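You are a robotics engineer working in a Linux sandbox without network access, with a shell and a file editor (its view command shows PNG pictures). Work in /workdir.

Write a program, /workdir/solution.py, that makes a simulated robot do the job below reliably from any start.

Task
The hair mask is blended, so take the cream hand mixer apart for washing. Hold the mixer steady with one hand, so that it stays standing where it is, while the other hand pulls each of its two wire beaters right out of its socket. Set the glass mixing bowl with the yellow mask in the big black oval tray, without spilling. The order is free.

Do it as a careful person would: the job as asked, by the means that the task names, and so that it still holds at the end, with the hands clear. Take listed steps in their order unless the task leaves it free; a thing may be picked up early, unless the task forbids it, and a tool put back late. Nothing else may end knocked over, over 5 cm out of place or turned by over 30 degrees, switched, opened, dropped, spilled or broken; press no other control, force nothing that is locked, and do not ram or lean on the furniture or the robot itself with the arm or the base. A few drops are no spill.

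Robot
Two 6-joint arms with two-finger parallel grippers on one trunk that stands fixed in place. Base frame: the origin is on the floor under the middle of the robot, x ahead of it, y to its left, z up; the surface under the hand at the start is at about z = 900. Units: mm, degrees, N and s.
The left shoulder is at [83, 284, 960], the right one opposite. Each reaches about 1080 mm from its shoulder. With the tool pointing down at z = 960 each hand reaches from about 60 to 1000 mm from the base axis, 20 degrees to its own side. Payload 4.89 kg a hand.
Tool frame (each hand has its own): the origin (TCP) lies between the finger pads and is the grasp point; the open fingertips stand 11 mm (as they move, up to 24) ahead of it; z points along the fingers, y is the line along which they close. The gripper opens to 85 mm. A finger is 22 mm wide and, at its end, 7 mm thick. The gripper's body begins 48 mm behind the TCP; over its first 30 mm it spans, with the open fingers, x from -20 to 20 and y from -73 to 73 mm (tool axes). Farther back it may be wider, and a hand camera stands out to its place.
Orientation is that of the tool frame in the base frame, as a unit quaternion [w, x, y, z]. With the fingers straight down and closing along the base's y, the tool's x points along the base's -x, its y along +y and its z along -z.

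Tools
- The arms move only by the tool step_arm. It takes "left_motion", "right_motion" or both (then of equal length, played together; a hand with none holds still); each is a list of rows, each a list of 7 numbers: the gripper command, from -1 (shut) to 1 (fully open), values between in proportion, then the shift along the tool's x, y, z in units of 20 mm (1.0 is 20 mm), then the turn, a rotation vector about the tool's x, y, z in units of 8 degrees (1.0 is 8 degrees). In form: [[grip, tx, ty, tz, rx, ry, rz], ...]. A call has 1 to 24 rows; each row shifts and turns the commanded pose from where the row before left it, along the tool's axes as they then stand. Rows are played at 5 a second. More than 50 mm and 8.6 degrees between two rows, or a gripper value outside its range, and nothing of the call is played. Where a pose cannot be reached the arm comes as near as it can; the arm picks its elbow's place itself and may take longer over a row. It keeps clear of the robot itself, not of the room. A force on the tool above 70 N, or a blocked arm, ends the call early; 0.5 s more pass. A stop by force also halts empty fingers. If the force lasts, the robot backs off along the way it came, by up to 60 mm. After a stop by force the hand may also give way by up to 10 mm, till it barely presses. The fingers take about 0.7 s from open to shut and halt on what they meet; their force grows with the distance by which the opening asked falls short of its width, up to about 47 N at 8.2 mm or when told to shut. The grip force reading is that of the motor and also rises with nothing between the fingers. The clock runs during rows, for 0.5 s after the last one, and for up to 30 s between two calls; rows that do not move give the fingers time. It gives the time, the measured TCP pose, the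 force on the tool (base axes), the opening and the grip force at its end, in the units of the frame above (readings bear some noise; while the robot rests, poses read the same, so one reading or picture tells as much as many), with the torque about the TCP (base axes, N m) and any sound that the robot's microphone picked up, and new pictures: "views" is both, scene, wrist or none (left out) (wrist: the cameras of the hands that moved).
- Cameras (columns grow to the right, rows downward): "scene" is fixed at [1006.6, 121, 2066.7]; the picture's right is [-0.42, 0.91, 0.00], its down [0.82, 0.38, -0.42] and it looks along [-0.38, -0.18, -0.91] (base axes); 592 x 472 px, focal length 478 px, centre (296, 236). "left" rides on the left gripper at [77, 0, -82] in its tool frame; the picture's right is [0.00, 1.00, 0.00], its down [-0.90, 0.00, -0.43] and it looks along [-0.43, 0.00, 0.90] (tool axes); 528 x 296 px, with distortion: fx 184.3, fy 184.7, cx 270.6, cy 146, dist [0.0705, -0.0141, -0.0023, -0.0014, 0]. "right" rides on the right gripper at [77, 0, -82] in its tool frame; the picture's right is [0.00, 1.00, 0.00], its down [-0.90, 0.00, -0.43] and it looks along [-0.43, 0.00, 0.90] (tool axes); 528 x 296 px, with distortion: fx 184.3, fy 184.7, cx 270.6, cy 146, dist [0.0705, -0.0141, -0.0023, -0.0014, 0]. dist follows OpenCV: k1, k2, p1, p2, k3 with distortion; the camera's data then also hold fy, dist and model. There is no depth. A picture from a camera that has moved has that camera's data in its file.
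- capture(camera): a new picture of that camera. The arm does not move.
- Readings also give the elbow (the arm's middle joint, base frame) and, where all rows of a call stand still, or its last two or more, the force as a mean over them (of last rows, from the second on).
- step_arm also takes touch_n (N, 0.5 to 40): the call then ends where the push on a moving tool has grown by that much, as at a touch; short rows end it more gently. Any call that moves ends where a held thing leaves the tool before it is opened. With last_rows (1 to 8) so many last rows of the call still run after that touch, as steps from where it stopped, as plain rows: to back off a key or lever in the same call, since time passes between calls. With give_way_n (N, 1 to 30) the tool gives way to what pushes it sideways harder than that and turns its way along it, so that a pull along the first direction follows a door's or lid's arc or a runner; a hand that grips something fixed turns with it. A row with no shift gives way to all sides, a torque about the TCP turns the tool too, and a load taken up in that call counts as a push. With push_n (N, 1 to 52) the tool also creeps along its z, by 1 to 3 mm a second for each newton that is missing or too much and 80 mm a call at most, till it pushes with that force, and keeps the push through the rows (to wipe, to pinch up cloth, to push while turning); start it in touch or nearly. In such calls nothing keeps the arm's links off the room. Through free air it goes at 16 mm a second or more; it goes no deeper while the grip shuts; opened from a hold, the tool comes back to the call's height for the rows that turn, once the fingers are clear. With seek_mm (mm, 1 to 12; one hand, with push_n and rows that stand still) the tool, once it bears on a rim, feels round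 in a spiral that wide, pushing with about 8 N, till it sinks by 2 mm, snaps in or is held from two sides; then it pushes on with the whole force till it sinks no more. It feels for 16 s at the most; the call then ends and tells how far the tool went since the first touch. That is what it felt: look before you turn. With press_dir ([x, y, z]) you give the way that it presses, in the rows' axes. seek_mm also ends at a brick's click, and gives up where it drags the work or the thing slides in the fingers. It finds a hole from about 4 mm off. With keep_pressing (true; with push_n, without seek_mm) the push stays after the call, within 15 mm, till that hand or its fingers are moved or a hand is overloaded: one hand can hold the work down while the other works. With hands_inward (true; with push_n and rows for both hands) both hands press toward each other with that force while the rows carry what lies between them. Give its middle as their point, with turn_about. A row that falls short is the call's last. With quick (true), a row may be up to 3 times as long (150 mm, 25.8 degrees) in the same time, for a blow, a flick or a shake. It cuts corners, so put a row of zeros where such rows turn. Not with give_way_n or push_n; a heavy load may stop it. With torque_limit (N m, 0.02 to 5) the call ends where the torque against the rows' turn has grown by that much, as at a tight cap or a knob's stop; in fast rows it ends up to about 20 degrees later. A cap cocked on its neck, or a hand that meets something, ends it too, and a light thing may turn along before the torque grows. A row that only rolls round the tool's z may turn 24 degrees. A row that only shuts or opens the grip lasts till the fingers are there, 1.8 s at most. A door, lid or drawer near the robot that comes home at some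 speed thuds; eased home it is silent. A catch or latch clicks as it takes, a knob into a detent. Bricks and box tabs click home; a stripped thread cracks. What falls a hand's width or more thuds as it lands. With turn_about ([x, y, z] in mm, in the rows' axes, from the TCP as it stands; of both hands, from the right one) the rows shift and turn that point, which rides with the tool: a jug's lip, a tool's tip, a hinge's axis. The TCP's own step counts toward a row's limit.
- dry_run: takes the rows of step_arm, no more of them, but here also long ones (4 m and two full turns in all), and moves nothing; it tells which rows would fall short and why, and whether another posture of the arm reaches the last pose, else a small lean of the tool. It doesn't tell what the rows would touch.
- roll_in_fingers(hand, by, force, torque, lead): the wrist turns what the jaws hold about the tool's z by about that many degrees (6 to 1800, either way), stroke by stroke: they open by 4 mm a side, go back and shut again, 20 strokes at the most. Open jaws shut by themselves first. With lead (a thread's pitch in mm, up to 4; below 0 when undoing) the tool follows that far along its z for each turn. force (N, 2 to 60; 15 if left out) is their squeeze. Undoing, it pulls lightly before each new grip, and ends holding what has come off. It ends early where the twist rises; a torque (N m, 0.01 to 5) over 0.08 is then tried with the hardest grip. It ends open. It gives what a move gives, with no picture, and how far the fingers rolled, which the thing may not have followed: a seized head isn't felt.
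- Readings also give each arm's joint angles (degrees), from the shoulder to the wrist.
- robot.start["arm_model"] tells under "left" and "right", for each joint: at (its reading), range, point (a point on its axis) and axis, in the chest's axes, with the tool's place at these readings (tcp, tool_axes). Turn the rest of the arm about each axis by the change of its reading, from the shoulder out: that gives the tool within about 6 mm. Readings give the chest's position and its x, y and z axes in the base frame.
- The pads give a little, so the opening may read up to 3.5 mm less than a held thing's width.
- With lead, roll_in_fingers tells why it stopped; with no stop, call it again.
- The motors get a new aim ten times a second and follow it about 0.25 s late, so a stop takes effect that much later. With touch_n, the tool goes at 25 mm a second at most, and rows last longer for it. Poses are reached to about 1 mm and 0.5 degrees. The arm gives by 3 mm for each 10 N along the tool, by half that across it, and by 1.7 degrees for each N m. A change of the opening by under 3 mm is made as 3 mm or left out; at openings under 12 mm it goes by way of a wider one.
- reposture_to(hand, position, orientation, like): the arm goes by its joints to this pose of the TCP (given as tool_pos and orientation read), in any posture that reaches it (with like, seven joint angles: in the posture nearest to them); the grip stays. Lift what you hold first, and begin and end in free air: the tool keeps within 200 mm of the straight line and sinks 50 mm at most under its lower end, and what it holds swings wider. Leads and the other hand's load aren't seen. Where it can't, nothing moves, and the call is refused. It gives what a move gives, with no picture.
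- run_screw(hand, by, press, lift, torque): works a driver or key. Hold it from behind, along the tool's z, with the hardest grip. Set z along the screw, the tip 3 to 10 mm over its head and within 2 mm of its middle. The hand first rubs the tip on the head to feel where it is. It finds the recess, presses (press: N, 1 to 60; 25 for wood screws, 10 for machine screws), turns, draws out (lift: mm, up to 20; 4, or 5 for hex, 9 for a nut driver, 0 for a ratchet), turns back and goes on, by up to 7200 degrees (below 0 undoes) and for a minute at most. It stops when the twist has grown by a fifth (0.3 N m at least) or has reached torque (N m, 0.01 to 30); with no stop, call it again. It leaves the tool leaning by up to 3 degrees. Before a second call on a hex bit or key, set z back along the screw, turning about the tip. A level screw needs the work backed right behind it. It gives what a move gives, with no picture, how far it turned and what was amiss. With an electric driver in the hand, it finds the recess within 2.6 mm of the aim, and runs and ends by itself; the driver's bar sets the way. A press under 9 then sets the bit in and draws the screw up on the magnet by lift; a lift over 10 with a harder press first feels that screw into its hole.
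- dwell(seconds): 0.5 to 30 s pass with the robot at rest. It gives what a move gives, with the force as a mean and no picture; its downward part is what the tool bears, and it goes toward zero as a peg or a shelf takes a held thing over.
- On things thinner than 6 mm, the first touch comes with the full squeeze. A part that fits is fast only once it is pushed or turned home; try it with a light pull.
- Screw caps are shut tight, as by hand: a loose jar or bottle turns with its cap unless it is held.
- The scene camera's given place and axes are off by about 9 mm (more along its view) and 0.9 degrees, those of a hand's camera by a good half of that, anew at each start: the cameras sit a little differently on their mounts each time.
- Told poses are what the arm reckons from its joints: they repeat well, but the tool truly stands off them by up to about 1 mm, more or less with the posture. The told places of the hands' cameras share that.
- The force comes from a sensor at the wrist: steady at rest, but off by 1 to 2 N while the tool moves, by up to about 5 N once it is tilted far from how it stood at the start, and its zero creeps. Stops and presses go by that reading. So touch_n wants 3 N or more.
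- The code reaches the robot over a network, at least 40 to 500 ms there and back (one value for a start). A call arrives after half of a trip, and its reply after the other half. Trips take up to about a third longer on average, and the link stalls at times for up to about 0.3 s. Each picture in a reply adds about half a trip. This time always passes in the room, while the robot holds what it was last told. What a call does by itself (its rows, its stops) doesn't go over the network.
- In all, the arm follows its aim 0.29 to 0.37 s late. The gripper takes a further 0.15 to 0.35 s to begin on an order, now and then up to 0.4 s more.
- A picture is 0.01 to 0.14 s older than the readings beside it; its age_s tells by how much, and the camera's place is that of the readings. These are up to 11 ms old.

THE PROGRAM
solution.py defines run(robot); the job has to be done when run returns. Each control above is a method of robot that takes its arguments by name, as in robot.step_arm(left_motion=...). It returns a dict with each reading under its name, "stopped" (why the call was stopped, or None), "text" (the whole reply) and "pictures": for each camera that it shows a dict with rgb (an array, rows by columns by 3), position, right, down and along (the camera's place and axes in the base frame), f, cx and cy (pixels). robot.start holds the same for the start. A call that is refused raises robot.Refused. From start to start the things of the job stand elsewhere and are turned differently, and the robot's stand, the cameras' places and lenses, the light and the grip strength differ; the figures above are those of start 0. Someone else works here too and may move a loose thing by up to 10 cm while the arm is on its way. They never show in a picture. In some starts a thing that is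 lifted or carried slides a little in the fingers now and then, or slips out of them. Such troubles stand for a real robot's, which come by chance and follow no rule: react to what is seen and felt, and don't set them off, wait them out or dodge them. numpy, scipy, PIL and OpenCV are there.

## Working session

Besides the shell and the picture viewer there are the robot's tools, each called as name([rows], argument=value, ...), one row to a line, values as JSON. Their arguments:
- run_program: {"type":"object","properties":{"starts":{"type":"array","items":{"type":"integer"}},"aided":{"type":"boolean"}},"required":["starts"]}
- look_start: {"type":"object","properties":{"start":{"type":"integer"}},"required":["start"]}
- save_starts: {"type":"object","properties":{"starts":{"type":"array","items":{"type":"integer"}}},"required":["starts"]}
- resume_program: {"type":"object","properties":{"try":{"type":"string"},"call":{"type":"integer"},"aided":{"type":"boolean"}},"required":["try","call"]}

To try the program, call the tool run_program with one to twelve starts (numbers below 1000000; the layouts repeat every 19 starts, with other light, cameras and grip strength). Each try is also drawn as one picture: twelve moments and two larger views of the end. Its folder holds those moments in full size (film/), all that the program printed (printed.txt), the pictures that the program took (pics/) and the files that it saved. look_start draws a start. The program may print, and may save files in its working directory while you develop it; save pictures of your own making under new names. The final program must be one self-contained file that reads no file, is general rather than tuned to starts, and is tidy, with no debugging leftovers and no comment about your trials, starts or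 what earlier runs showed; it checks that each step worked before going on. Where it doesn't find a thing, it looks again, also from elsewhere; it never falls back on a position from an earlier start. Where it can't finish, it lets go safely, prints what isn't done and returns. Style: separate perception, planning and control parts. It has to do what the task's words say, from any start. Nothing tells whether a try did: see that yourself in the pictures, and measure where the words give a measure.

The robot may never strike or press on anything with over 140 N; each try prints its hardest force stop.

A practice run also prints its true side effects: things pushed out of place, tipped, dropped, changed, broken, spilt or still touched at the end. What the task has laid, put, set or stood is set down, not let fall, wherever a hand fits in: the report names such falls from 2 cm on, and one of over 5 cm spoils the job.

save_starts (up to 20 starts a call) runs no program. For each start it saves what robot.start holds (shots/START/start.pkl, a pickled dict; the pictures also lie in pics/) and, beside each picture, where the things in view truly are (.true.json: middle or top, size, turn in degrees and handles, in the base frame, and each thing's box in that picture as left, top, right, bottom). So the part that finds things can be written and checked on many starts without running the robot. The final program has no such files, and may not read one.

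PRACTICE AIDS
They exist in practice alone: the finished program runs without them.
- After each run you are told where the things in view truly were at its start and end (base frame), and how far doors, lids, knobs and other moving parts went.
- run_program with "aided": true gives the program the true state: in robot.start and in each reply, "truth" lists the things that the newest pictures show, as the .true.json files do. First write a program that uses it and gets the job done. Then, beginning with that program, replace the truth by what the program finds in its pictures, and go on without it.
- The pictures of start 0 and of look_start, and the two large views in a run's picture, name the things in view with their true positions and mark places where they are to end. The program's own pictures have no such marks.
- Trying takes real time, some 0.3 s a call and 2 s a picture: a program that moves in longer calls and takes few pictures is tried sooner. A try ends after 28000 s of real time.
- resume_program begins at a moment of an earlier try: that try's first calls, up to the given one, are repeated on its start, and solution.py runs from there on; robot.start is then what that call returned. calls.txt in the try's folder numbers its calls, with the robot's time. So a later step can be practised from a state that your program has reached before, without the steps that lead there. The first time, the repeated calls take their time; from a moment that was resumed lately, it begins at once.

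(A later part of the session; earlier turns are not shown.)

View /tmp/a.png

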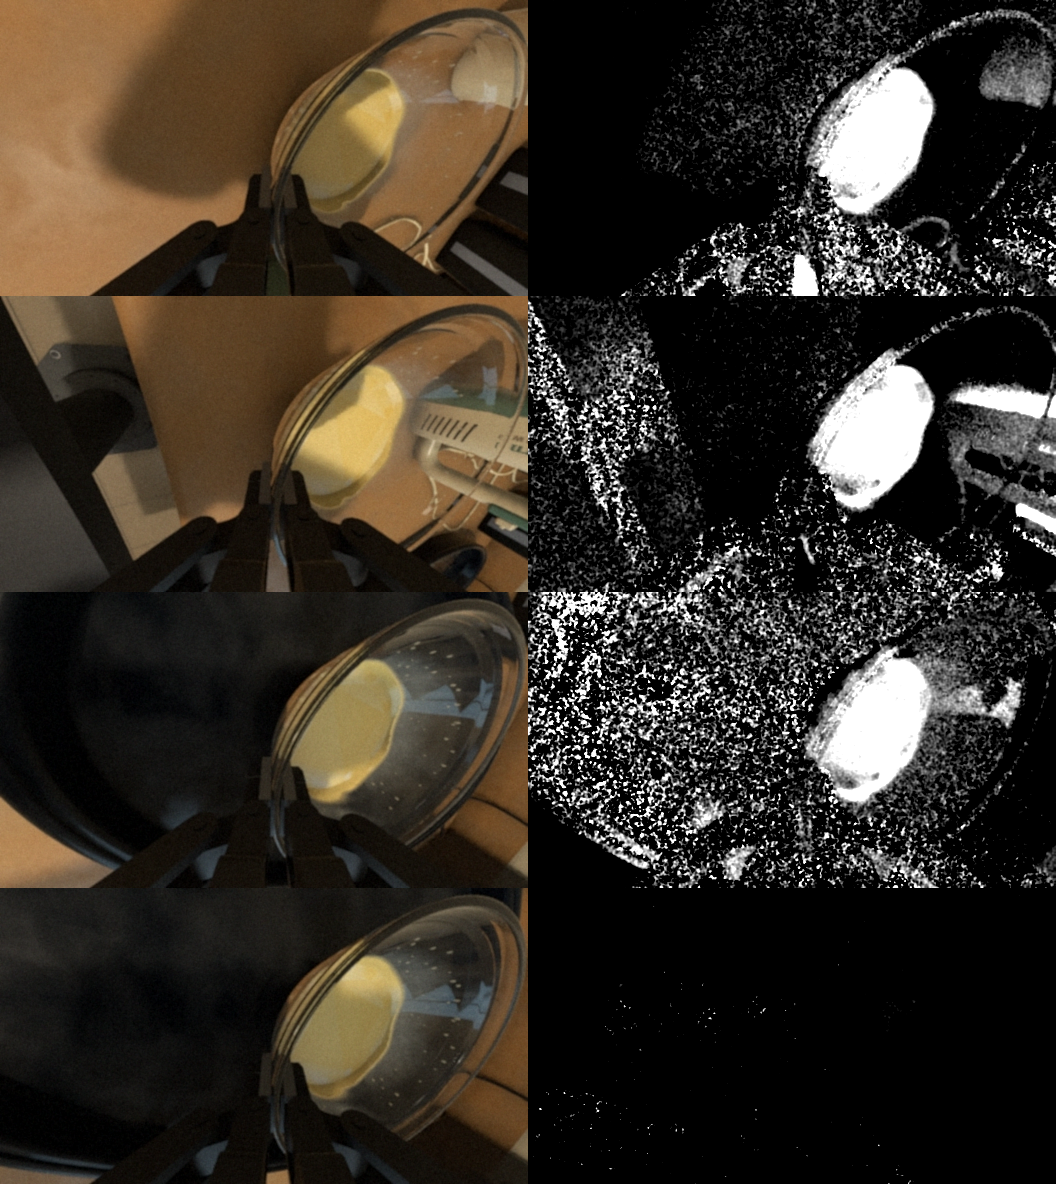

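```bash
cd /workdir/dev && wc -l src/* && cat src/1_geometry.py src/2_perception.py
```

```text
   85 src/1_geometry.py
  381 src/2_perception.py
  210 src/3_planning.py
  132 src/4_control.py
  285 src/5_job.py
 1093 total
"""Pull both beaters out of a standing hand mixer, then set the mixing bowl in the oval tray.

Parts: geometry, perception, planning, control, and the job that uses them.
Units are mm, degrees and N. The pose of a thing is (x, y, z, yaw) in the base frame.
"""
import copy
import itertools
from dataclasses import dataclass

import cv2
import numpy as np
from scipy import ndimage, sparse
from scipy.sparse import csgraph
from scipy.spatial.transform import Rotation

# ======================================================================================
# Geometry
# ======================================================================================

UP = np.array([0.0, 0.0, 1.0])
COUNTER = 900.0
WORK_AREA = ((100, 1100), (-800, 800))

# A hand's camera in the tool frame.
HAND_CAMERA = {"position": (77, 0, -82), "right": (0, 1, 0),
               "down": (-0.9026, 0, -0.4305), "along": (-0.4305, 0, 0.9026)}

# The mixer's frame lies on the counter under the middle of its sockets, x along the beaters.
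BODY_MIDDLE, BODY_HALF, BODY_POWERS = (-33.3, 0, 85.5), (35.8, 40.7, 95.8), (0.58, 0.58, 0.31)
SHAFT_HEIGHT, SHAFT_SIDES, SHAFT_THICKNESS = 151.0, (21.5, -21.5), 5.0
BEATER_SPAN, CAGE_RADIUS = (-22, 146), 20
HANDLE_RADIUS, MIXER_HEIGHT = 10.6, 181

# The frames of the bowl and the tray lie in the middle of their undersides.
RIM_RADIUS, RIM_HEIGHT, MASK_RADIUS, MASK_HEIGHT = 83.0, 73.4, 54, 25
HANGING_SHIFT = 3  # the bowl tips a little when it hangs from its rim, which looks like a rise
TRAY_HALF, TRAY_HEIGHT, TRAY_FLOOR = np.array([282, 182, 1]), 41, 4


def unit(v):
    v = np.asarray(v, float)
    return v / np.maximum(np.linalg.norm(v, axis=-1, keepdims=True), 1e-9)


def rotation(degrees):
    return Rotation.from_rotvec(np.asarray(degrees, float), degrees=True).as_matrix()


def heading(degrees):
    angle = np.radians(degrees)
    return np.stack([np.cos(angle), np.sin(angle), np.zeros_like(angle)], -1)


def ring(count):
    return heading(np.arange(count) * 360 / count)


def lattice(*axes):
    return np.stack(np.meshgrid(*axes, indexing="ij"), -1).reshape(-1, len(axes)).astype(float)


def placed(points, pose):
    """Points of a thing's own frame in the base frame."""
    return np.asarray(points, float) @ rotation(pose[3] * UP).T + pose[:3]


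def relative(points, pose):
    """Points of the base frame in a thing's own frame."""
    return (np.asarray(points, float) - pose[:3]) @ rotation(pose[3] * UP)


def apart(a, b):
    """Distance as seen from above."""
    return np.linalg.norm(np.asarray(a)[..., :2] - np.asarray(b)[..., :2], axis=-1)


def tool_axes(fingers, camera_side):
    z = unit(fingers)
    x = unit(camera_side - z * (z @ camera_side))
    return np.column_stack([x, np.cross(z, x), z])


NEUTRAL = tool_axes(-UP, np.array([-1.0, 0, 0]))  # fingers down, wrist in the middle of its range


# ======================================================================================
# Perception
# ======================================================================================

# Ranges of (paleness, greenness, brightness), each measured from the counter's own colour.
COLOURS = {
    "counter": ((-0.3, -0.08, -1.5), (0.2, 0.07, 2)),
    "yellow": ((-0.4, 0.08, -1.0), (0.22, 0.3, 2)),
    "cream": ((0.2, 0.0, -0.5), (0.55, 0.17, 2)),
    "green": ((0.28, 0.18, -1.3), (1.1, 0.7, 2)),
    "black": ((0.25, -0.15, -4), (1.1, 0.15, -0.55)),
}


def smooth(image, sigma):
    return cv2.GaussianBlur(image.astype(np.float32), (0, 0), sigma)


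def log_light(rgb):
    return np.log(rgb.astype(np.float32) + 8)


def sample(image, pixels):
    """Values of a float image at an array of pixels; zero outside the image."""
    flat = np.clip(pixels, -9, 9999).astype(np.float32).reshape(1, -1, 2)
    parts = np.array_split(flat, flat.shape[1] // 30000 + 1, axis=1)
    values = np.hstack([cv2.remap(image, part, None, cv2.INTER_LINEAR) for part in parts])
    return values.reshape(pixels.shape[:-1] + image.shape[2:])


class Camera:
    """Projection of one picture; `mount` is the error of its told place and axes."""

    def __init__(self, picture, mount):
        told = np.column_stack([picture["right"], picture["down"], picture["along"]])
        self.position = np.asarray(picture["position"], float) + told @ mount[:3]
        self.axes = told @ rotation(mount[3:])
        self.focal = np.array([picture["f"], picture.get("fy", picture["f"])])
        self.centre = np.array([picture["cx"], picture["cy"]])
        self.distortion = np.asarray(picture.get("dist", np.zeros(5)), float)

    def ideal(self, points):
        local = (points - self.position) @ self.axes
        return np.clip(local[..., :2] / np.maximum(local[..., 2:], 1e-3), -50, 50)

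    def project(self, points):
        x, y = np.moveaxis(self.ideal(points), -1, 0)
        k1, k2, p1, p2, k3 = self.distortion
        r2 = np.minimum(x * x + y * y, 3.0)
        radial = 1 + r2 * (k1 + r2 * (k2 + r2 * k3))
        bent = [x * radial + 2 * p1 * x * y + p2 * (r2 + 2 * x * x),
                y * radial + 2 * p2 * x * y + p1 * (r2 + 2 * y * y)]
        return np.stack(bent, -1) * self.focal + self.centre


class EdgeCue:
    """How clearly (0 to 1) a channel rises along given normals."""

    def __init__(self, channel, contrast):
        self.slopes = np.dstack(np.gradient(smooth(channel, 0.8) / contrast)[::-1])

    def __call__(self, pixels, normals):
        rise = np.maximum((sample(self.slopes, pixels) * normals).sum(-1), 0)
        return rise / (1 + rise)


class LineCue:
    """How clearly (0 to 1) a thin line crosses given normals; light lines count by `light`."""

    def __init__(self, channel, sigma, light):
        down, right = np.gradient(smooth(channel, sigma) / 0.02)
        self.bends = np.dstack([np.gradient(right, axis=1), np.gradient(right, axis=0),
                                np.gradient(down, axis=0)])
        self.light = light

    def __call__(self, pixels, normals):
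        x, y = normals.T
        bend = (sample(self.bends, pixels) * np.column_stack([x * x, 2 * x * y, y * y])).sum(-1)
        strength = np.maximum(bend, -self.light * bend)
        return strength / (1 + strength)


@dataclass
class Contour:
    """Model points with their tangents; in a picture, an edge rises to the tangents' right."""
    points: np.ndarray
    tangents: np.ndarray
    cue: object


def line(a, b, count, cue):
    return Contour(np.linspace(a, b, count), np.tile(unit(np.subtract(b, a)), (count, 1)), cue)


class ContourFit:
    """Fits the parameters x of `project(points, x)` so that contours meet their cues."""

    def __init__(self, contours, project):
        self.contours, self.project = contours, project
        self.points = np.vstack([c.points for c in contours])
        self.tangents = np.vstack([c.tangents for c in contours])
        self.cuts = np.cumsum([len(c.points) for c in contours])[:-1]

    def linearise(self, x):
        pixels = self.project(self.points, x)
        along = unit(self.project(self.points + 0.1 * self.tangents, x) - pixels)
        slopes = [(self.project(self.points, x + 0.01 * e) - pixels) / 0.01 for e in np.eye(len(x))]
        return pixels, along[:, ::-1] * [-1, 1], np.stack(slopes, -1)

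    def respond(self, pixels, normals):
        parts = zip(self.contours, np.split(pixels, self.cuts, 1), np.split(normals, self.cuts))
        return np.hstack([contour.cue(p, n) for contour, p, n in parts])

    def search(self, x, reach, step):
        """The best parameters on a grid of +-reach round x."""
        grid = lattice(*[np.arange(-r, r + 1e-6, s) for r, s in np.broadcast(reach, step)])
        pixels, normals, slopes = self.linearise(x)
        scores = [self.respond(pixels + np.tensordot(part, slopes, (1, 2)), normals).mean(1)
                  for part in np.array_split(grid, len(grid) // 1000 + 1)]
        return x + grid[np.argmax(np.concatenate(scores))]

    def match(self, pixels, normals, window):
        """For each point the offset to the nearest clear cue, and a weight for it."""
        offsets = np.arange(-3 * window - 1, 3 * window + 1.1, 0.5)
        response = self.respond(pixels + offsets[:, None, None] * normals, normals)
        before, here, after = response[:-2], response[1:-1], response[2:]
        sharpness = np.maximum(2 * here - before - after, 1e-6)
        peaks = offsets[1:-1, None] + 0.25 * (after - before) / sharpness
        merit = (here > before) * (here >= after) * here * np.exp(-0.5 * (peaks / window) ** 2)
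        best = merit.argmax(0), np.arange(len(pixels))
        return np.where(merit[best] > 0, peaks[best], 0), merit[best]

    def refine(self, x, prior, spread, windows=(3, 2, 2, 1.5, 1.5, 1, 1)):
        """Robust least squares from x; gives the parameters and each contour's support (0 to 1)."""
        stiffness = 1 / np.asarray(spread, float) ** 2
        for window in windows:
            pixels, normals, slopes = self.linearise(x)
            offsets, merit = self.match(pixels, normals, window)
            rows = np.einsum("npk,np->nk", slopes, normals)
            x = x + np.linalg.solve(rows.T @ (rows * merit[:, None]) + np.diag(stiffness),
                                    rows.T @ (offsets * merit) + stiffness * (prior - x))
        return x, np.array([part.mean() for part in np.split(merit, self.cuts)])


class Eye:
    """One camera. That of a hand learns how it sits from the open fingers in its pictures."""

    # Edges of the finger on the tool's +y side, when fully open.
    FINGER_EDGES = [((11.7, 48.1, 7.7), (11.7, 44.3, 7.7), 6),
                    ((6.3, 42.55, 10.9), (-4.6, 42.55, 10.9), 8),
                    ((-10, 42.55, 5.4), (-10, 42.55, -24.3), 20),
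                    ((-10, 43.5, -26.1), (-10, 45.2, -26.1), 3),
                    ((11.7, 43.8, -24.6), (11.7, 43.8, 4.3), 20),
                    ((11.7, 48.1, -26.3), (11.7, 44.9, -26.3), 6),
                    ((11.7, 49.2, -7.6), (11.7, 49.2, -22.9), 10)]

    def __init__(self):
        self.mount = np.zeros(6)
        self.calibrated = False
        self.brightest = 0

    def calibrate(self, picture):
        """The fingers stay put while the background changes, so the brightest values show them."""
        self.brightest = np.maximum(self.brightest, picture["rgb"].mean(2))
        cue = EdgeCue(log_light(self.brightest), 0.06)
        mirror = np.array([1, -1, 1])
        edges = [line(a, b, count, cue) for a, b, count in self.FINGER_EDGES]
        edges += [line(b * mirror, a * mirror, count, cue) for a, b, count in self.FINGER_EDGES]
        in_tool = {**picture, **HAND_CAMERA}
        fit = ContourFit(edges, lambda points, mount: Camera(in_tool, mount).project(points))
        start = fit.search(np.zeros(6), (12, 12, 18, 0, 0, 0), (1, 1, 2, 1, 1, 1))
        mount, support = fit.refine(start, np.zeros(6), (3, 3, 5.5, 0.33, 0.33, 0.38))
        if support.mean() > 0.55:
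            self.mount, self.calibrated = mount, True


class View:
    """One picture, with the channels that the finders read."""

    def __init__(self, picture, eye):
        self.picture, self.eye = picture, eye
        light = log_light(picture["rgb"])
        self.brightness = light.mean(2)
        self.coolness = light[..., 2] - light[..., 0]
        self.tones = self.tones_from_counter(picture["rgb"])

    @staticmethod
    def tones_from_counter(rgb):
        """The counter is the commonest warm colour; going by it takes out cast and exposure."""
        light = log_light(smooth(rgb, 0.8))
        ratios, brightness = np.diff(light, axis=2), light.mean(2)
        warmth = np.maximum(rgb[..., 0].astype(float) - rgb[..., 2], 0)
        counts, bins, _ = np.histogram2d(*ratios.reshape(-1, 2).T, bins=75,
                                         range=[(-1.25, 0.25)] * 2, weights=warmth.ravel())
        peak = np.unravel_index(smooth(counts, 1.5).argmax(), counts.shape)
        ratios -= bins[list(peak)] + 0.01
        brightness -= np.median(brightness[np.linalg.norm(ratios, axis=2) < 0.08])
        paleness = ratios @ (0.55, 0.83) - 0.08 * brightness
        return np.dstack([paleness, ratios @ (0.86, -0.5), brightness]).astype(np.float32)

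    @property
    def camera(self):
        return Camera(self.picture, self.eye.mount)

    def mask(self, *colours):
        masks = [cv2.inRange(self.tones, *COLOURS[colour]) > 0 for colour in colours]
        return np.any(masks, 0).astype(np.float32)

    def shows(self, mask, points):
        return sample(mask, self.camera.project(points))

    def fit(self, contours):
        camera = self.camera
        return ContourFit(contours, lambda points, pose: camera.project(placed(points, pose)))


def locate(view, marks, step, yaws, least):
    """The pose on the counter at which groups of (mask, points) all agree best, or None."""
    anchor = marks[0][1].mean(0)
    cells = lattice(*[np.arange(*span, step) for span in WORK_AREA], [COUNTER + anchor[2]])
    cells = cells[view.shows(marks[0][0], cells) > 0.5]
    found = []
    for yaw in yaws:
        turn = rotation(yaw * UP).T
        places, scores = cells, np.ones(len(cells))
        for mask, points in marks:
            if len(places):
                scores = scores * view.shows(mask, places[:, None] + (points - anchor) @ turn).mean(1)
                places, scores = places[scores > least], scores[scores > least]
        found.append(np.column_stack([places - anchor @ turn, np.full(len(places), yaw), scores]))
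    found = np.vstack(found)
    if not len(found):
        return None
    best = found[found[:, 4].argmax()]
    found[:, 3] = best[3] + (found[:, 3] - best[3] + 180) % 360 - 180
    ties = (found[:, 4] > 0.93 * best[4]) & (apart(found, best) < 40) & (abs(found[:, 3] - best[3]) < 25)
    return found[ties, :4].mean(0)


@dataclass
class Mixer:
    pose: np.ndarray
    seated: list  # the sides whose beater is in its socket


def spot_mixer(view):
    """The mixer's rough pose from the colours of its top, or None."""
    cream, green = view.mask("cream"), view.mask("green")
    marks = [(cream, lattice((-54, -42, -30), (-22, 0, 22), [176])),
             (green, lattice([-9], (-20, -10, 0, 10, 20), [173])),
             (cream, lattice((-76, -86, -96, -104), (-4, 4), [160])),
             (cv2.dilate(green, np.ones((3, 3))), lattice([-117], (-5, 5), [155])),
             (1 - np.maximum(cream, green), lattice((-40, -100), (-65, 65), [176]))]
    return locate(view, marks, 4, range(0, 360, 5), 0.3)


def body_outline(camera, pose, cue):
    """The outline of the mixer's body, a rounded box, as the camera sees it."""
    slopes = np.radians(np.linspace(-88, 88, 45))[:, None, None]
    sphere = (np.cos(slopes) * ring(72) + np.sin(slopes) * UP).reshape(-1, 3)
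    body = BODY_MIDDLE + BODY_HALF * np.sign(sphere) * np.abs(sphere) ** BODY_POWERS
    flat = camera.ideal(placed(body, pose)).astype(np.float32)
    hull = cv2.convexHull(flat, returnPoints=False)[:, 0]
    hull = np.append(hull, hull[0])
    lengths = np.append(0, np.cumsum(apart(flat[hull[1:]], flat[hull[:-1]])))
    at = np.interp((np.arange(80) + 0.5) / 80 * lengths[-1], lengths, np.arange(len(hull)))
    a, b = body[hull[at.astype(int)]], body[hull[at.astype(int) + 1]]
    return Contour(a + (b - a) * (at % 1)[:, None], unit(b - a), cue)


def shaft_lines(view, sides):
    wire = LineCue(view.brightness, 1.8, light=1)
    return [line((12, y, SHAFT_HEIGHT), (130, y, SHAFT_HEIGHT), 30, wire) for y in sides]


def measure_mixer(view, guess, sides=SHAFT_SIDES, reach=(8, 8, 0, 5)):
    """The mixer's pose near a guess, from its outline and the shafts on the given sides, or None."""
    edge, shafts = EdgeCue(view.coolness, 0.04), shaft_lines(view, sides)
    pose = view.fit([body_outline(view.camera, guess, edge), *shafts]).search(guess, reach, 1)
    fit = view.fit([body_outline(view.camera, pose, edge), *shafts])
    pose, support = fit.refine(pose, (*pose[:2], COUNTER, pose[3]), (20, 20, 1, 2))
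    return pose if support[0] > 0.35 else None


def seated_beaters(view, mixer):
    """The sides on which a shaft is seen to stand out of the mixer."""
    _, support = view.fit(shaft_lines(view, SHAFT_SIDES)).refine(mixer, mixer, (1, 1, 1, 0.3), (1, 1))
    return [side for side, seen in zip(SHAFT_SIDES, support) if seen > 0.35]


def spot_bowl(view):
    """The bowl's rough pose from the disc of the mask, or None."""
    yellow = view.mask("yellow")
    disc = np.vstack([ring(12) * share * MASK_RADIUS for share in (0.3, 0.6, 0.85)])
    marks = [(yellow, disc + MASK_HEIGHT * UP),
             (1 - yellow, ring(24) * 1.25 * MASK_RADIUS + MASK_HEIGHT * UP)]
    return locate(view, marks, 3, [0], 0.4)


def rim_contour(view):
    spokes = ring(90)
    return Contour(spokes * RIM_RADIUS + RIM_HEIGHT * UP, np.cross(UP, spokes),
                   LineCue(view.brightness, 1.0, light=0.5))


def holds_mask(view, bowl):
    disc = np.stack([ring(12) * share * MASK_RADIUS for share in (0.3, 0.6)]) + MASK_HEIGHT * UP
    return view.shows(view.mask("yellow"), placed(disc, bowl)).mean() > 0.4


def measure_bowl(view, guess, reach=(14, 14, 0, 0)):
    """The bowl's pose near a guess, from its rim, or None."""
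    fit = view.fit([rim_contour(view)])
    pose = fit.search(guess, reach, 1)
    pose, support = fit.refine(pose, pose, (20, 20, 2, 1))
    return pose if support[0] > 0.35 and holds_mask(view, pose) else None


def mask_patch(view, bowl, shifts):
    """The look of the mask's surface, were the bowl shifted by each of the shifts."""
    disc = lattice(range(-70, 71, 2), range(-70, 71, 2), [MASK_HEIGHT])
    disc = placed(disc[apart(disc, (0, 0)) < 70], bowl)
    patches = view.shows(np.clip(view.tones[..., 1], 0.03, 0.12), disc + shifts[:, None])
    return unit(patches - patches.mean(1, keepdims=True))


def measure_slide(view, bowl, fingers, reference):
    """How far a held bowl has slid along the fingers since the reference patch; inf if it is gone."""
    slides = np.arange(-5, 30, 0.5)
    likeness = mask_patch(view, bowl, (slides[:, None] - HANGING_SHIFT) * fingers) @ reference
    return max(slides[likeness.argmax()], 0) if likeness.max() > 0.55 else np.inf


def measure_beater(view, guess):
    """The pose of a beater that lies on the counter near a guess, or None."""
    wire = LineCue(view.brightness, 1.2, light=0.5)
    fit = view.fit([line((-15, 0, 4), (70, 0, 13), 30, wire), line((80, 0, 14), (140, 0, 20), 20, wire)])
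    pose = fit.search(guess, (20, 20, 0, 12), 2)
    pose, support = fit.refine(pose, guess, (10, 10, 1, 10))
    return pose if support.min() > 0.3 else None


def find_tray(view):
    """The tray's pose from its black oval and the outline of that against the counter, or None."""
    black = ndimage.binary_fill_holes(view.mask("black")).astype(np.float32)
    counter, oval = view.mask("counter"), ring(72) * TRAY_HALF
    inside = np.vstack([oval[::4] * share for share in (0.4, 0.7, 0.9)])
    marks = [(black, inside + 20 * UP), (counter, oval[::2] * 1.16 + 20 * UP)]
    guess = locate(view, marks, 14, range(0, 180, 10), 0.5)
    if guess is None:
        return None
    tangents = unit(np.roll(oval, -1, 0) - np.roll(oval, 1, 0))
    fit = view.fit([Contour(oval + (TRAY_HEIGHT - 5) * UP, tangents, EdgeCue(counter - black, 0.3))])
    pose = fit.search(guess, (36, 36, 0, 12), (4, 4, 1, 2))
    pose, support = fit.refine(pose, pose, (30, 30, 0.1, 10), windows=(4, 3, 3, 3))
    return pose if support[0] > 0.42 else None


class Sight:
    """Takes pictures, keeps the hands' cameras calibrated and remembers their latest overviews."""

    def __init__(self, robot, finger_width):
        self.robot, self.finger_width = robot, finger_width
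        self.eyes = {name: Eye() for name in ("scene", "left", "right")}
        self.overviews = []
        for name in self.eyes:
            self.read(name, robot.start["pictures"][name])

    def look(self, name):
        return self.read(name, self.robot.capture(camera=name)["pictures"][name])

    def read(self, name, picture):
        view = View(picture, self.eyes[name])
        if name != "scene":
            if self.finger_width(name) > 84.3:
                view.eye.calibrate(picture)
            if view.camera.position[2] > COUNTER + 370:
                self.overviews = self.overviews[-2:] + [view]
        return view
```

```bash
cd /workdir/dev && cat src/3_planning.py src/4_control.py
```

```text
# ======================================================================================
# Planning
# ======================================================================================

CELL = 10
GRID = np.stack(np.meshgrid(*[np.arange(*span, CELL) for span in WORK_AREA], indexing="ij"), -1)

HANDLE_GRASP = (-92, 0, SHAFT_HEIGHT + 4)
SHAFT_GRASP_X, SHAFT_DEPTH = 55, 9
RIM_GRASP_RADIUS, RIM_GRASP_HEIGHT, RIM_GRASP_TILT = 78.5, 65, 23
CARRY_GAP, RIM_GAP = 15, 13

# A moving thing is a list of parts: discs of (offset, radius, least height of what they would hit).
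# An obstacle is an upright cylinder of (place, radius, height).
BOWL_PARTS = [(np.zeros(3), 62, 20), (np.zeros(3), RIM_RADIUS, 55)]


def viewpoint(place, distance):
    """A tool pose, fingers down, whose camera has a place of the counter in clear view."""
    offset = distance * unit((-0.24, 0, 1)) + HAND_CAMERA["position"]
    return np.append(place[:2], COUNTER) - NEUTRAL @ offset, NEUTRAL


def handle_grasp(mixer):
    return placed(HANDLE_GRASP, mixer), tool_axes(-UP, -heading(mixer[3]))


def shaft_grasp(mixer, side):
    return (placed((SHAFT_GRASP_X, side, SHAFT_HEIGHT + SHAFT_DEPTH), mixer),
            tool_axes(-UP, heading(mixer[3])))


def laying_pose(place):
    """The tool's pose when a beater touches down at a place, its cage tilted up as it will lie."""
    along, tilt = heading(place[3]), np.radians(8)
    fingers = np.sin(tilt) * along - np.cos(tilt) * UP
    return placed((SHAFT_GRASP_X, 0, 24), place), tool_axes(fingers, along)


@dataclass
class RimGrip:
    """A pinch on the bowl's wall: where round the rim, and to which side the camera stands."""
    azimuth: float
    turn: int

    @property
    def axes(self):
        out, tilt = heading(self.azimuth), np.radians(RIM_GRASP_TILT)
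        return tool_axes(-np.sin(tilt) * out - np.cos(tilt) * UP, self.turn * np.cross(out, UP))

    @property
    def offset(self):
        return RIM_GRASP_RADIUS * heading(self.azimuth) + RIM_GRASP_HEIGHT * UP

    @property
    def parts(self):
        """The outer finger, the gripper and the camera, with offsets from the bowl."""
        out, side = heading(self.azimuth), self.axes[:, 0]
        return [(92 * out, 22, 30), (125 * out, 45, 80), (111 * out + 77 * side, 28, 115)]


def rim_distance(points, tray):
    """Distance of points from the tray's rim as seen from above; negative inside."""
    local = (points[..., :2] - tray[:2]) @ rotation(tray[3] * UP)[:2, :2]
    distance = apart(local[..., None, :], ring(120) * TRAY_HALF).min(-1)
    return np.where(apart(local / TRAY_HALF[:2], (0, 0)) < 1, -distance, distance)


def standing_pose(point, tray):
    """The pose of the bowl when it is set down at a point, on the counter or in the tray."""
    return np.array([*point[:2], COUNTER + TRAY_FLOOR * (rim_distance(point, tray) < 0), 0])


def sits_in_tray(bowl, tray):
    return apart(relative(bowl[:3], tray) / TRAY_HALF, (0, 0)) < 0.3


def mixer_obstacles(mixer):
    """The body and handle, and a fence for the cord, which lies between the mixer and the wall."""
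    body = [(placed((x, 0, 0), mixer), radius, MIXER_HEIGHT)
            for x, radius in ((-33, 45), (-80, 20), (-115, 25))]
    return body + [(body[-1][0] + (x, 0, 0), 20, MIXER_HEIGHT) for x in range(20, 700, 20)]


def beater_obstacles(poses, height=2 * CAGE_RADIUS):
    return [(placed((x, 0, 0), pose), CAGE_RADIUS, height)
            for pose in poses for x in np.linspace(*BEATER_SPAN, 12)]


class Surroundings:
    """The free room over the counter: a ray that ends on bare counter is free all along."""

    def __init__(self, views, bowl, tray):
        self.sights = [(view, view.mask("counter", "yellow")) for view in views]
        self.from_rim = rim_distance(GRID, tray)
        self.own = (apart(GRID, bowl) < RIM_RADIUS + 8) | (self.from_rim < 80)
        bare = ndimage.binary_opening(self.seen_free(0), np.ones((5, 5))) | self.own
        hull = cv2.convexHull(cv2.findNonZero(bare.astype(np.uint8)))
        counter = cv2.fillConvexPoly(np.zeros(bare.shape, np.uint8), hull, 1)
        self.from_edge = CELL * ndimage.distance_transform_edt(counter)
        self.obstacles, self.clearances = [], {}

    def including(self, obstacles):
        """The same surroundings with more obstacles in them."""
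        fuller = copy.copy(self)
        fuller.obstacles, fuller.clearances = self.obstacles + obstacles, {}
        return fuller

    def seen_free(self, height):
        points = np.dstack([GRID, np.full(GRID.shape[:2], COUNTER + height)])
        return np.max([view.shows(mask, points) for view, mask in self.sights], 0) > 0.5

    def clearance(self, height):
        """Signed distance to what stands that high; very low down, to all that is not bare counter."""
        if height not in self.clearances:
            taken = ~self.seen_free(height) & ~self.own
            if height > 5:
                taken = ndimage.binary_opening(taken & (self.from_edge > height + CELL), np.ones((2, 2)))
            for place, radius, top in self.obstacles:
                if top >= height:
                    taken |= apart(GRID, place) < radius
            distance = ndimage.distance_transform_edt
            self.clearances[height] = CELL * (distance(~taken) - distance(taken))
        return self.clearances[height]

    def gaps(self, parts):
        """For each cell, the least gap round the parts of a thing that is set there."""
        return np.min([ndimage.shift(self.clearance(height), -offset[:2] / CELL, order=1,
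                                     mode="nearest") - radius
                       for offset, radius, height in parts], 0)


def cell_of(points):
    cells = np.round((points[..., :2] - GRID[0, 0]) / CELL).astype(int)
    return tuple(np.clip(cells, 0, np.subtract(GRID.shape[:2], 1)).T)


def crowding(gaps):
    return (np.maximum(45 - gaps, 0) / 10) ** 2


def bowl_costs(surroundings):
    """The cost of a millimetre of the bowl's way: it shuns things, the edge and the tray's rim."""
    return (1 + crowding(surroundings.gaps(BOWL_PARTS)) + crowding(surroundings.from_edge - 35)
            + (abs(surroundings.from_rim) < 130))


def cheapest_route(costs, start, goal):
    """The cheapest way over the grid, as points 25 mm apart, and its cost."""
    index = np.arange(costs.size).reshape(costs.shape)
    links = [(index[:-1], index[1:], 1), (index[:, :-1], index[:, 1:], 1),
             (index[:-1, :-1], index[1:, 1:], 1.41), (index[:-1, 1:], index[1:, :-1], 1.41)]
    a, b, length = (np.concatenate([part.ravel() for part in parts])
                    for parts in zip(*[np.broadcast_arrays(*link) for link in links]))
    weights = CELL * length * (costs.flat[a] + costs.flat[b]) / 2
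    graph = sparse.csr_matrix((weights, (a, b)), shape=(costs.size, costs.size))
    totals, onward = csgraph.dijkstra(graph, False, index[cell_of(goal)], return_predecessors=True)
    cells = [index[cell_of(start)]]
    while onward[cells[-1]] >= 0:
        cells.append(onward[cells[-1]])
    way = np.vstack([start[:2], GRID.reshape(-1, 2)[cells[1:-1]], goal[:2]]).astype(np.float32)
    corners = cv2.approxPolyDP(way, 5, False)[:, 0]
    lengths = np.append(0, np.cumsum(apart(corners[1:], corners[:-1])))
    at = np.linspace(0, lengths[-1], int(lengths[-1] // 25) + 2)
    return np.column_stack([np.interp(at, lengths, c) for c in corners.T]), totals[cells[0]]


def plan_carries(surroundings, bowl, goal, shoulder):
    """Ways to grip the bowl and take it to the goal, as (grip, route), the roomiest first."""
    round_bowl, plans = bowl_costs(surroundings), []
    for grip in itertools.starmap(RimGrip, itertools.product(range(0, 360, 20), (1, -1))):
        if grip.axes[0, 0] < 0.2:
            round_hand = crowding(surroundings.gaps(grip.parts))
            route, cost = cheapest_route(round_bowl + round_hand, bowl, goal)
            facing = heading(grip.azimuth)[:2] @ unit(shoulder[:2] - bowl[:2])
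            plans.append((cost + 100 * round_hand[cell_of(bowl)] - 300 * facing, grip, route))
    return [plan[1:] for plan in sorted(plans, key=lambda plan: plan[0])]


def carry_legs(surroundings, route, tray):
    """Places of the bowl's underside, in legs that end low: it goes high only where it has to."""
    high, low = TRAY_HEIGHT + RIM_GAP, TRAY_FLOOR + CARRY_GAP
    heights = np.interp(rim_distance(route, tray), (-130, -95, 95, 130), (low, high, high, CARRY_GAP))
    for part, lift in zip(BOWL_PARTS, (high, MIXER_HEIGHT + CARRY_GAP)):
        blocked = surroundings.gaps([part])[cell_of(route)] < -5
        heights = np.maximum(heights, lift * ndimage.binary_dilation(blocked))
    ends = [1]
    for i in range(2, len(route)):
        if heights[i - 1] <= low and (i - ends[-1] >= 7 or heights[i] > low):
            ends.append(i)
    return np.split(np.column_stack([route, COUNTER + heights]), ends)


def plan_resting_places(surroundings, mixer, bowl, tray):
    """Poses in which to lay a beater: on bare counter, off the bowl's way, the nearest first."""
    route, _ = cheapest_route(bowl_costs(surroundings), bowl, tray)
    sockets = [np.append(placed((0, side, 0), mixer.pose), mixer.pose[3]) for side in mixer.seated]
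    kept_clear = [(bowl, RIM_RADIUS, RIM_HEIGHT), *beater_obstacles(sockets, MIXER_HEIGHT)]
    kept_clear += [(point, RIM_RADIUS + 10, 2) for point in route]
    along = heading(mixer.pose[3])
    parts = [(x * along, CAGE_RADIUS, 2) for x in np.linspace(*BEATER_SPAN, 7)]
    parts += [(SHAFT_GRASP_X * along + y * np.cross(UP, along), 30, 55) for y in (-43, 43)]
    parts += [((SHAFT_GRASP_X + HAND_CAMERA["position"][0]) * along, 30, 90)]
    gaps = surroundings.including(kept_clear).gaps(parts)
    costs = apart(GRID, mixer.pose) + 80 * crowding(gaps)
    usable = (gaps > 10) & ((GRID - mixer.pose[:2]) @ along[:2] > 100)
    cells = GRID[usable][np.argsort(costs[usable])]
    return [np.array([*cell, COUNTER, mixer.pose[3]]) for cell in cells[:200:5]]


# ======================================================================================
# Control
# ======================================================================================

SIDE = {"left": 1, "right": -1}
OTHER = {"left": "right", "right": "left"}
SHOULDER = {hand: np.array([83, 284 * side, 960]) for hand, side in SIDE.items()}
OPEN = 85
TRAVEL_HEIGHT = COUNTER + 235


class Trouble(Exception):
    """A part of the job cannot be finished."""


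def nearer_hand(place):
    return "left" if place[1] > 0 else "right"


def drawn_back(position, axes):
    """Where a hand comes to the height at which it may travel, going back along its fingers."""
    return position + axes[:, 2] / axes[2, 2] * (TRAVEL_HEIGHT - position[2])


class Arms:
    """Moves the hands along straight lines in the base frame."""

    def __init__(self, robot):
        self.robot, self.reading = robot, robot.start
        self.opening = {hand: OPEN for hand in SIDE}

    def position(self, hand):
        return np.array(self.reading[f"{hand}_tool_pos"], float)

    def axes(self, hand):
        return Rotation.from_quat(np.roll(self.reading[f"{hand}_orientation"], -1)).as_matrix()

    def width(self, hand):
        return self.reading[f"{hand}_width"]

    def force(self, hand):
        return np.array(self.reading[f"{hand}_ft_force"], float)

    def row(self, hand, shift=(0, 0, 0), turn=(0, 0, 0)):
        return [self.opening[hand] / OPEN * 2 - 1, *(float(v) / 20 for v in shift),
                *(float(v) / 8 for v in turn)]

    def rows(self, hand, poses, stride, swing=8):
        """Rows that lead through poses of (position, axes), in steps of `stride` and `swing` at most."""
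        position, axes = self.position(hand), self.axes(hand)
        rows = []
        for next_position, next_axes in poses:
            shift = next_position - position
            turn = Rotation.from_matrix(axes.T @ next_axes).as_rotvec(degrees=True)
            count = int(max(np.linalg.norm(shift) / stride, np.linalg.norm(turn) / swing)) + 1
            rows += [self.row(hand, shift @ axes @ rotation(turn * i / count) / count, turn / count)
                     for i in range(count)]
            position, axes = next_position, next_axes
        return rows

    def play(self, hand, rows, **options):
        """Plays rows; tells whether they all ran."""
        for start in range(0, len(rows), 24):
            self.reading = self.robot.step_arm(**{f"{hand}_motion": rows[start:start + 24]}, **options)
            if self.reading["stopped"]:
                return False
        return True

    def follow(self, hand, points, axes=None, stride=45, **options):
        """Goes through points and comes to rest; tells whether the hand arrived."""
        axes = self.axes(hand) if axes is None else axes
        rows = self.rows(hand, [(point, axes) for point in points], stride) + [self.row(hand)] * 2
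        return self.play(hand, rows, **options) and np.linalg.norm(self.position(hand) - points[-1]) < 10

    def move(self, hand, position, axes=None, **options):
        return self.follow(hand, [position], axes, **options)

    def move_level(self, hand, place, axes=None, **options):
        return self.move(hand, np.append(place[:2], self.position(hand)[2]), axes, **options)

    def reach_in(self, hand, position, axes):
        """The last stretch to a grasp, which ends at any touch; tells whether the hand arrived."""
        return self.move(hand, position, axes, stride=15, touch_n=7)

    def touch_down(self, hand, depth):
        """Lowers what the hand holds until it bears on something; tells whether it did."""
        rows = self.rows(hand, [(self.position(hand) - depth * UP, self.axes(hand))], 3)
        return not self.play(hand, rows, touch_n=3)

    def grip(self, hand, opening):
        """Drives the fingers toward an opening; gives the width at which they stand."""
        self.opening[hand] = opening
        self.play(hand, [self.row(hand)])
        return self.width(hand)

    def holds_something(self, hand):
        return self.opening[hand] == 0 and self.width(hand) > 1.5

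    def withdraw(self, hand):
        if self.position(hand)[2] < TRAVEL_HEIGHT - 20:
            self.move(hand, drawn_back(self.position(hand), self.axes(hand)))

    def legs(self, hand, position, axes):
        """A wide turn goes by way of the wrist's middle position."""
        if axes[:, 0] @ self.axes(hand)[:, 0] > -0.2:
            return [(position, axes)]
        return [((self.position(hand) + position) / 2, NEUTRAL), (position, axes)]

    def travel(self, hand, position, axes):
        """Takes the empty hand over everything on the counter, and opens it; tells whether it arrived."""
        self.withdraw(hand)
        self.opening[hand] = OPEN
        rows = self.rows(hand, self.legs(hand, position, axes), 45) + [self.row(hand)] * 2
        arrived = self.play(hand, rows) and np.linalg.norm(self.position(hand) - position) < 10
        if self.width(hand) < OPEN - 0.7:
            self.grip(hand, OPEN)
        return arrived

    def park(self, hand):
        place = np.array([380, 580 * SIDE[hand], COUNTER + 350])
        if np.linalg.norm(self.position(hand) - place) > 20:
            self.travel(hand, place, NEUTRAL)

    def reaches(self, hand, points, axes):
        """Whether the hand could come down to the points and follow them, with reach to spare."""
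        first, *others = [point + 15 * unit(point - SHOULDER[hand])
                          for point in (drawn_back(points[0], axes), *points)]
        poses = self.legs(hand, first, axes) + [(point, axes) for point in others]
        reply = self.robot.dry_run(**{f"{hand}_motion": self.rows(hand, poses, 400, 60)})
        return f"{hand} hand would fall short" not in reply
```

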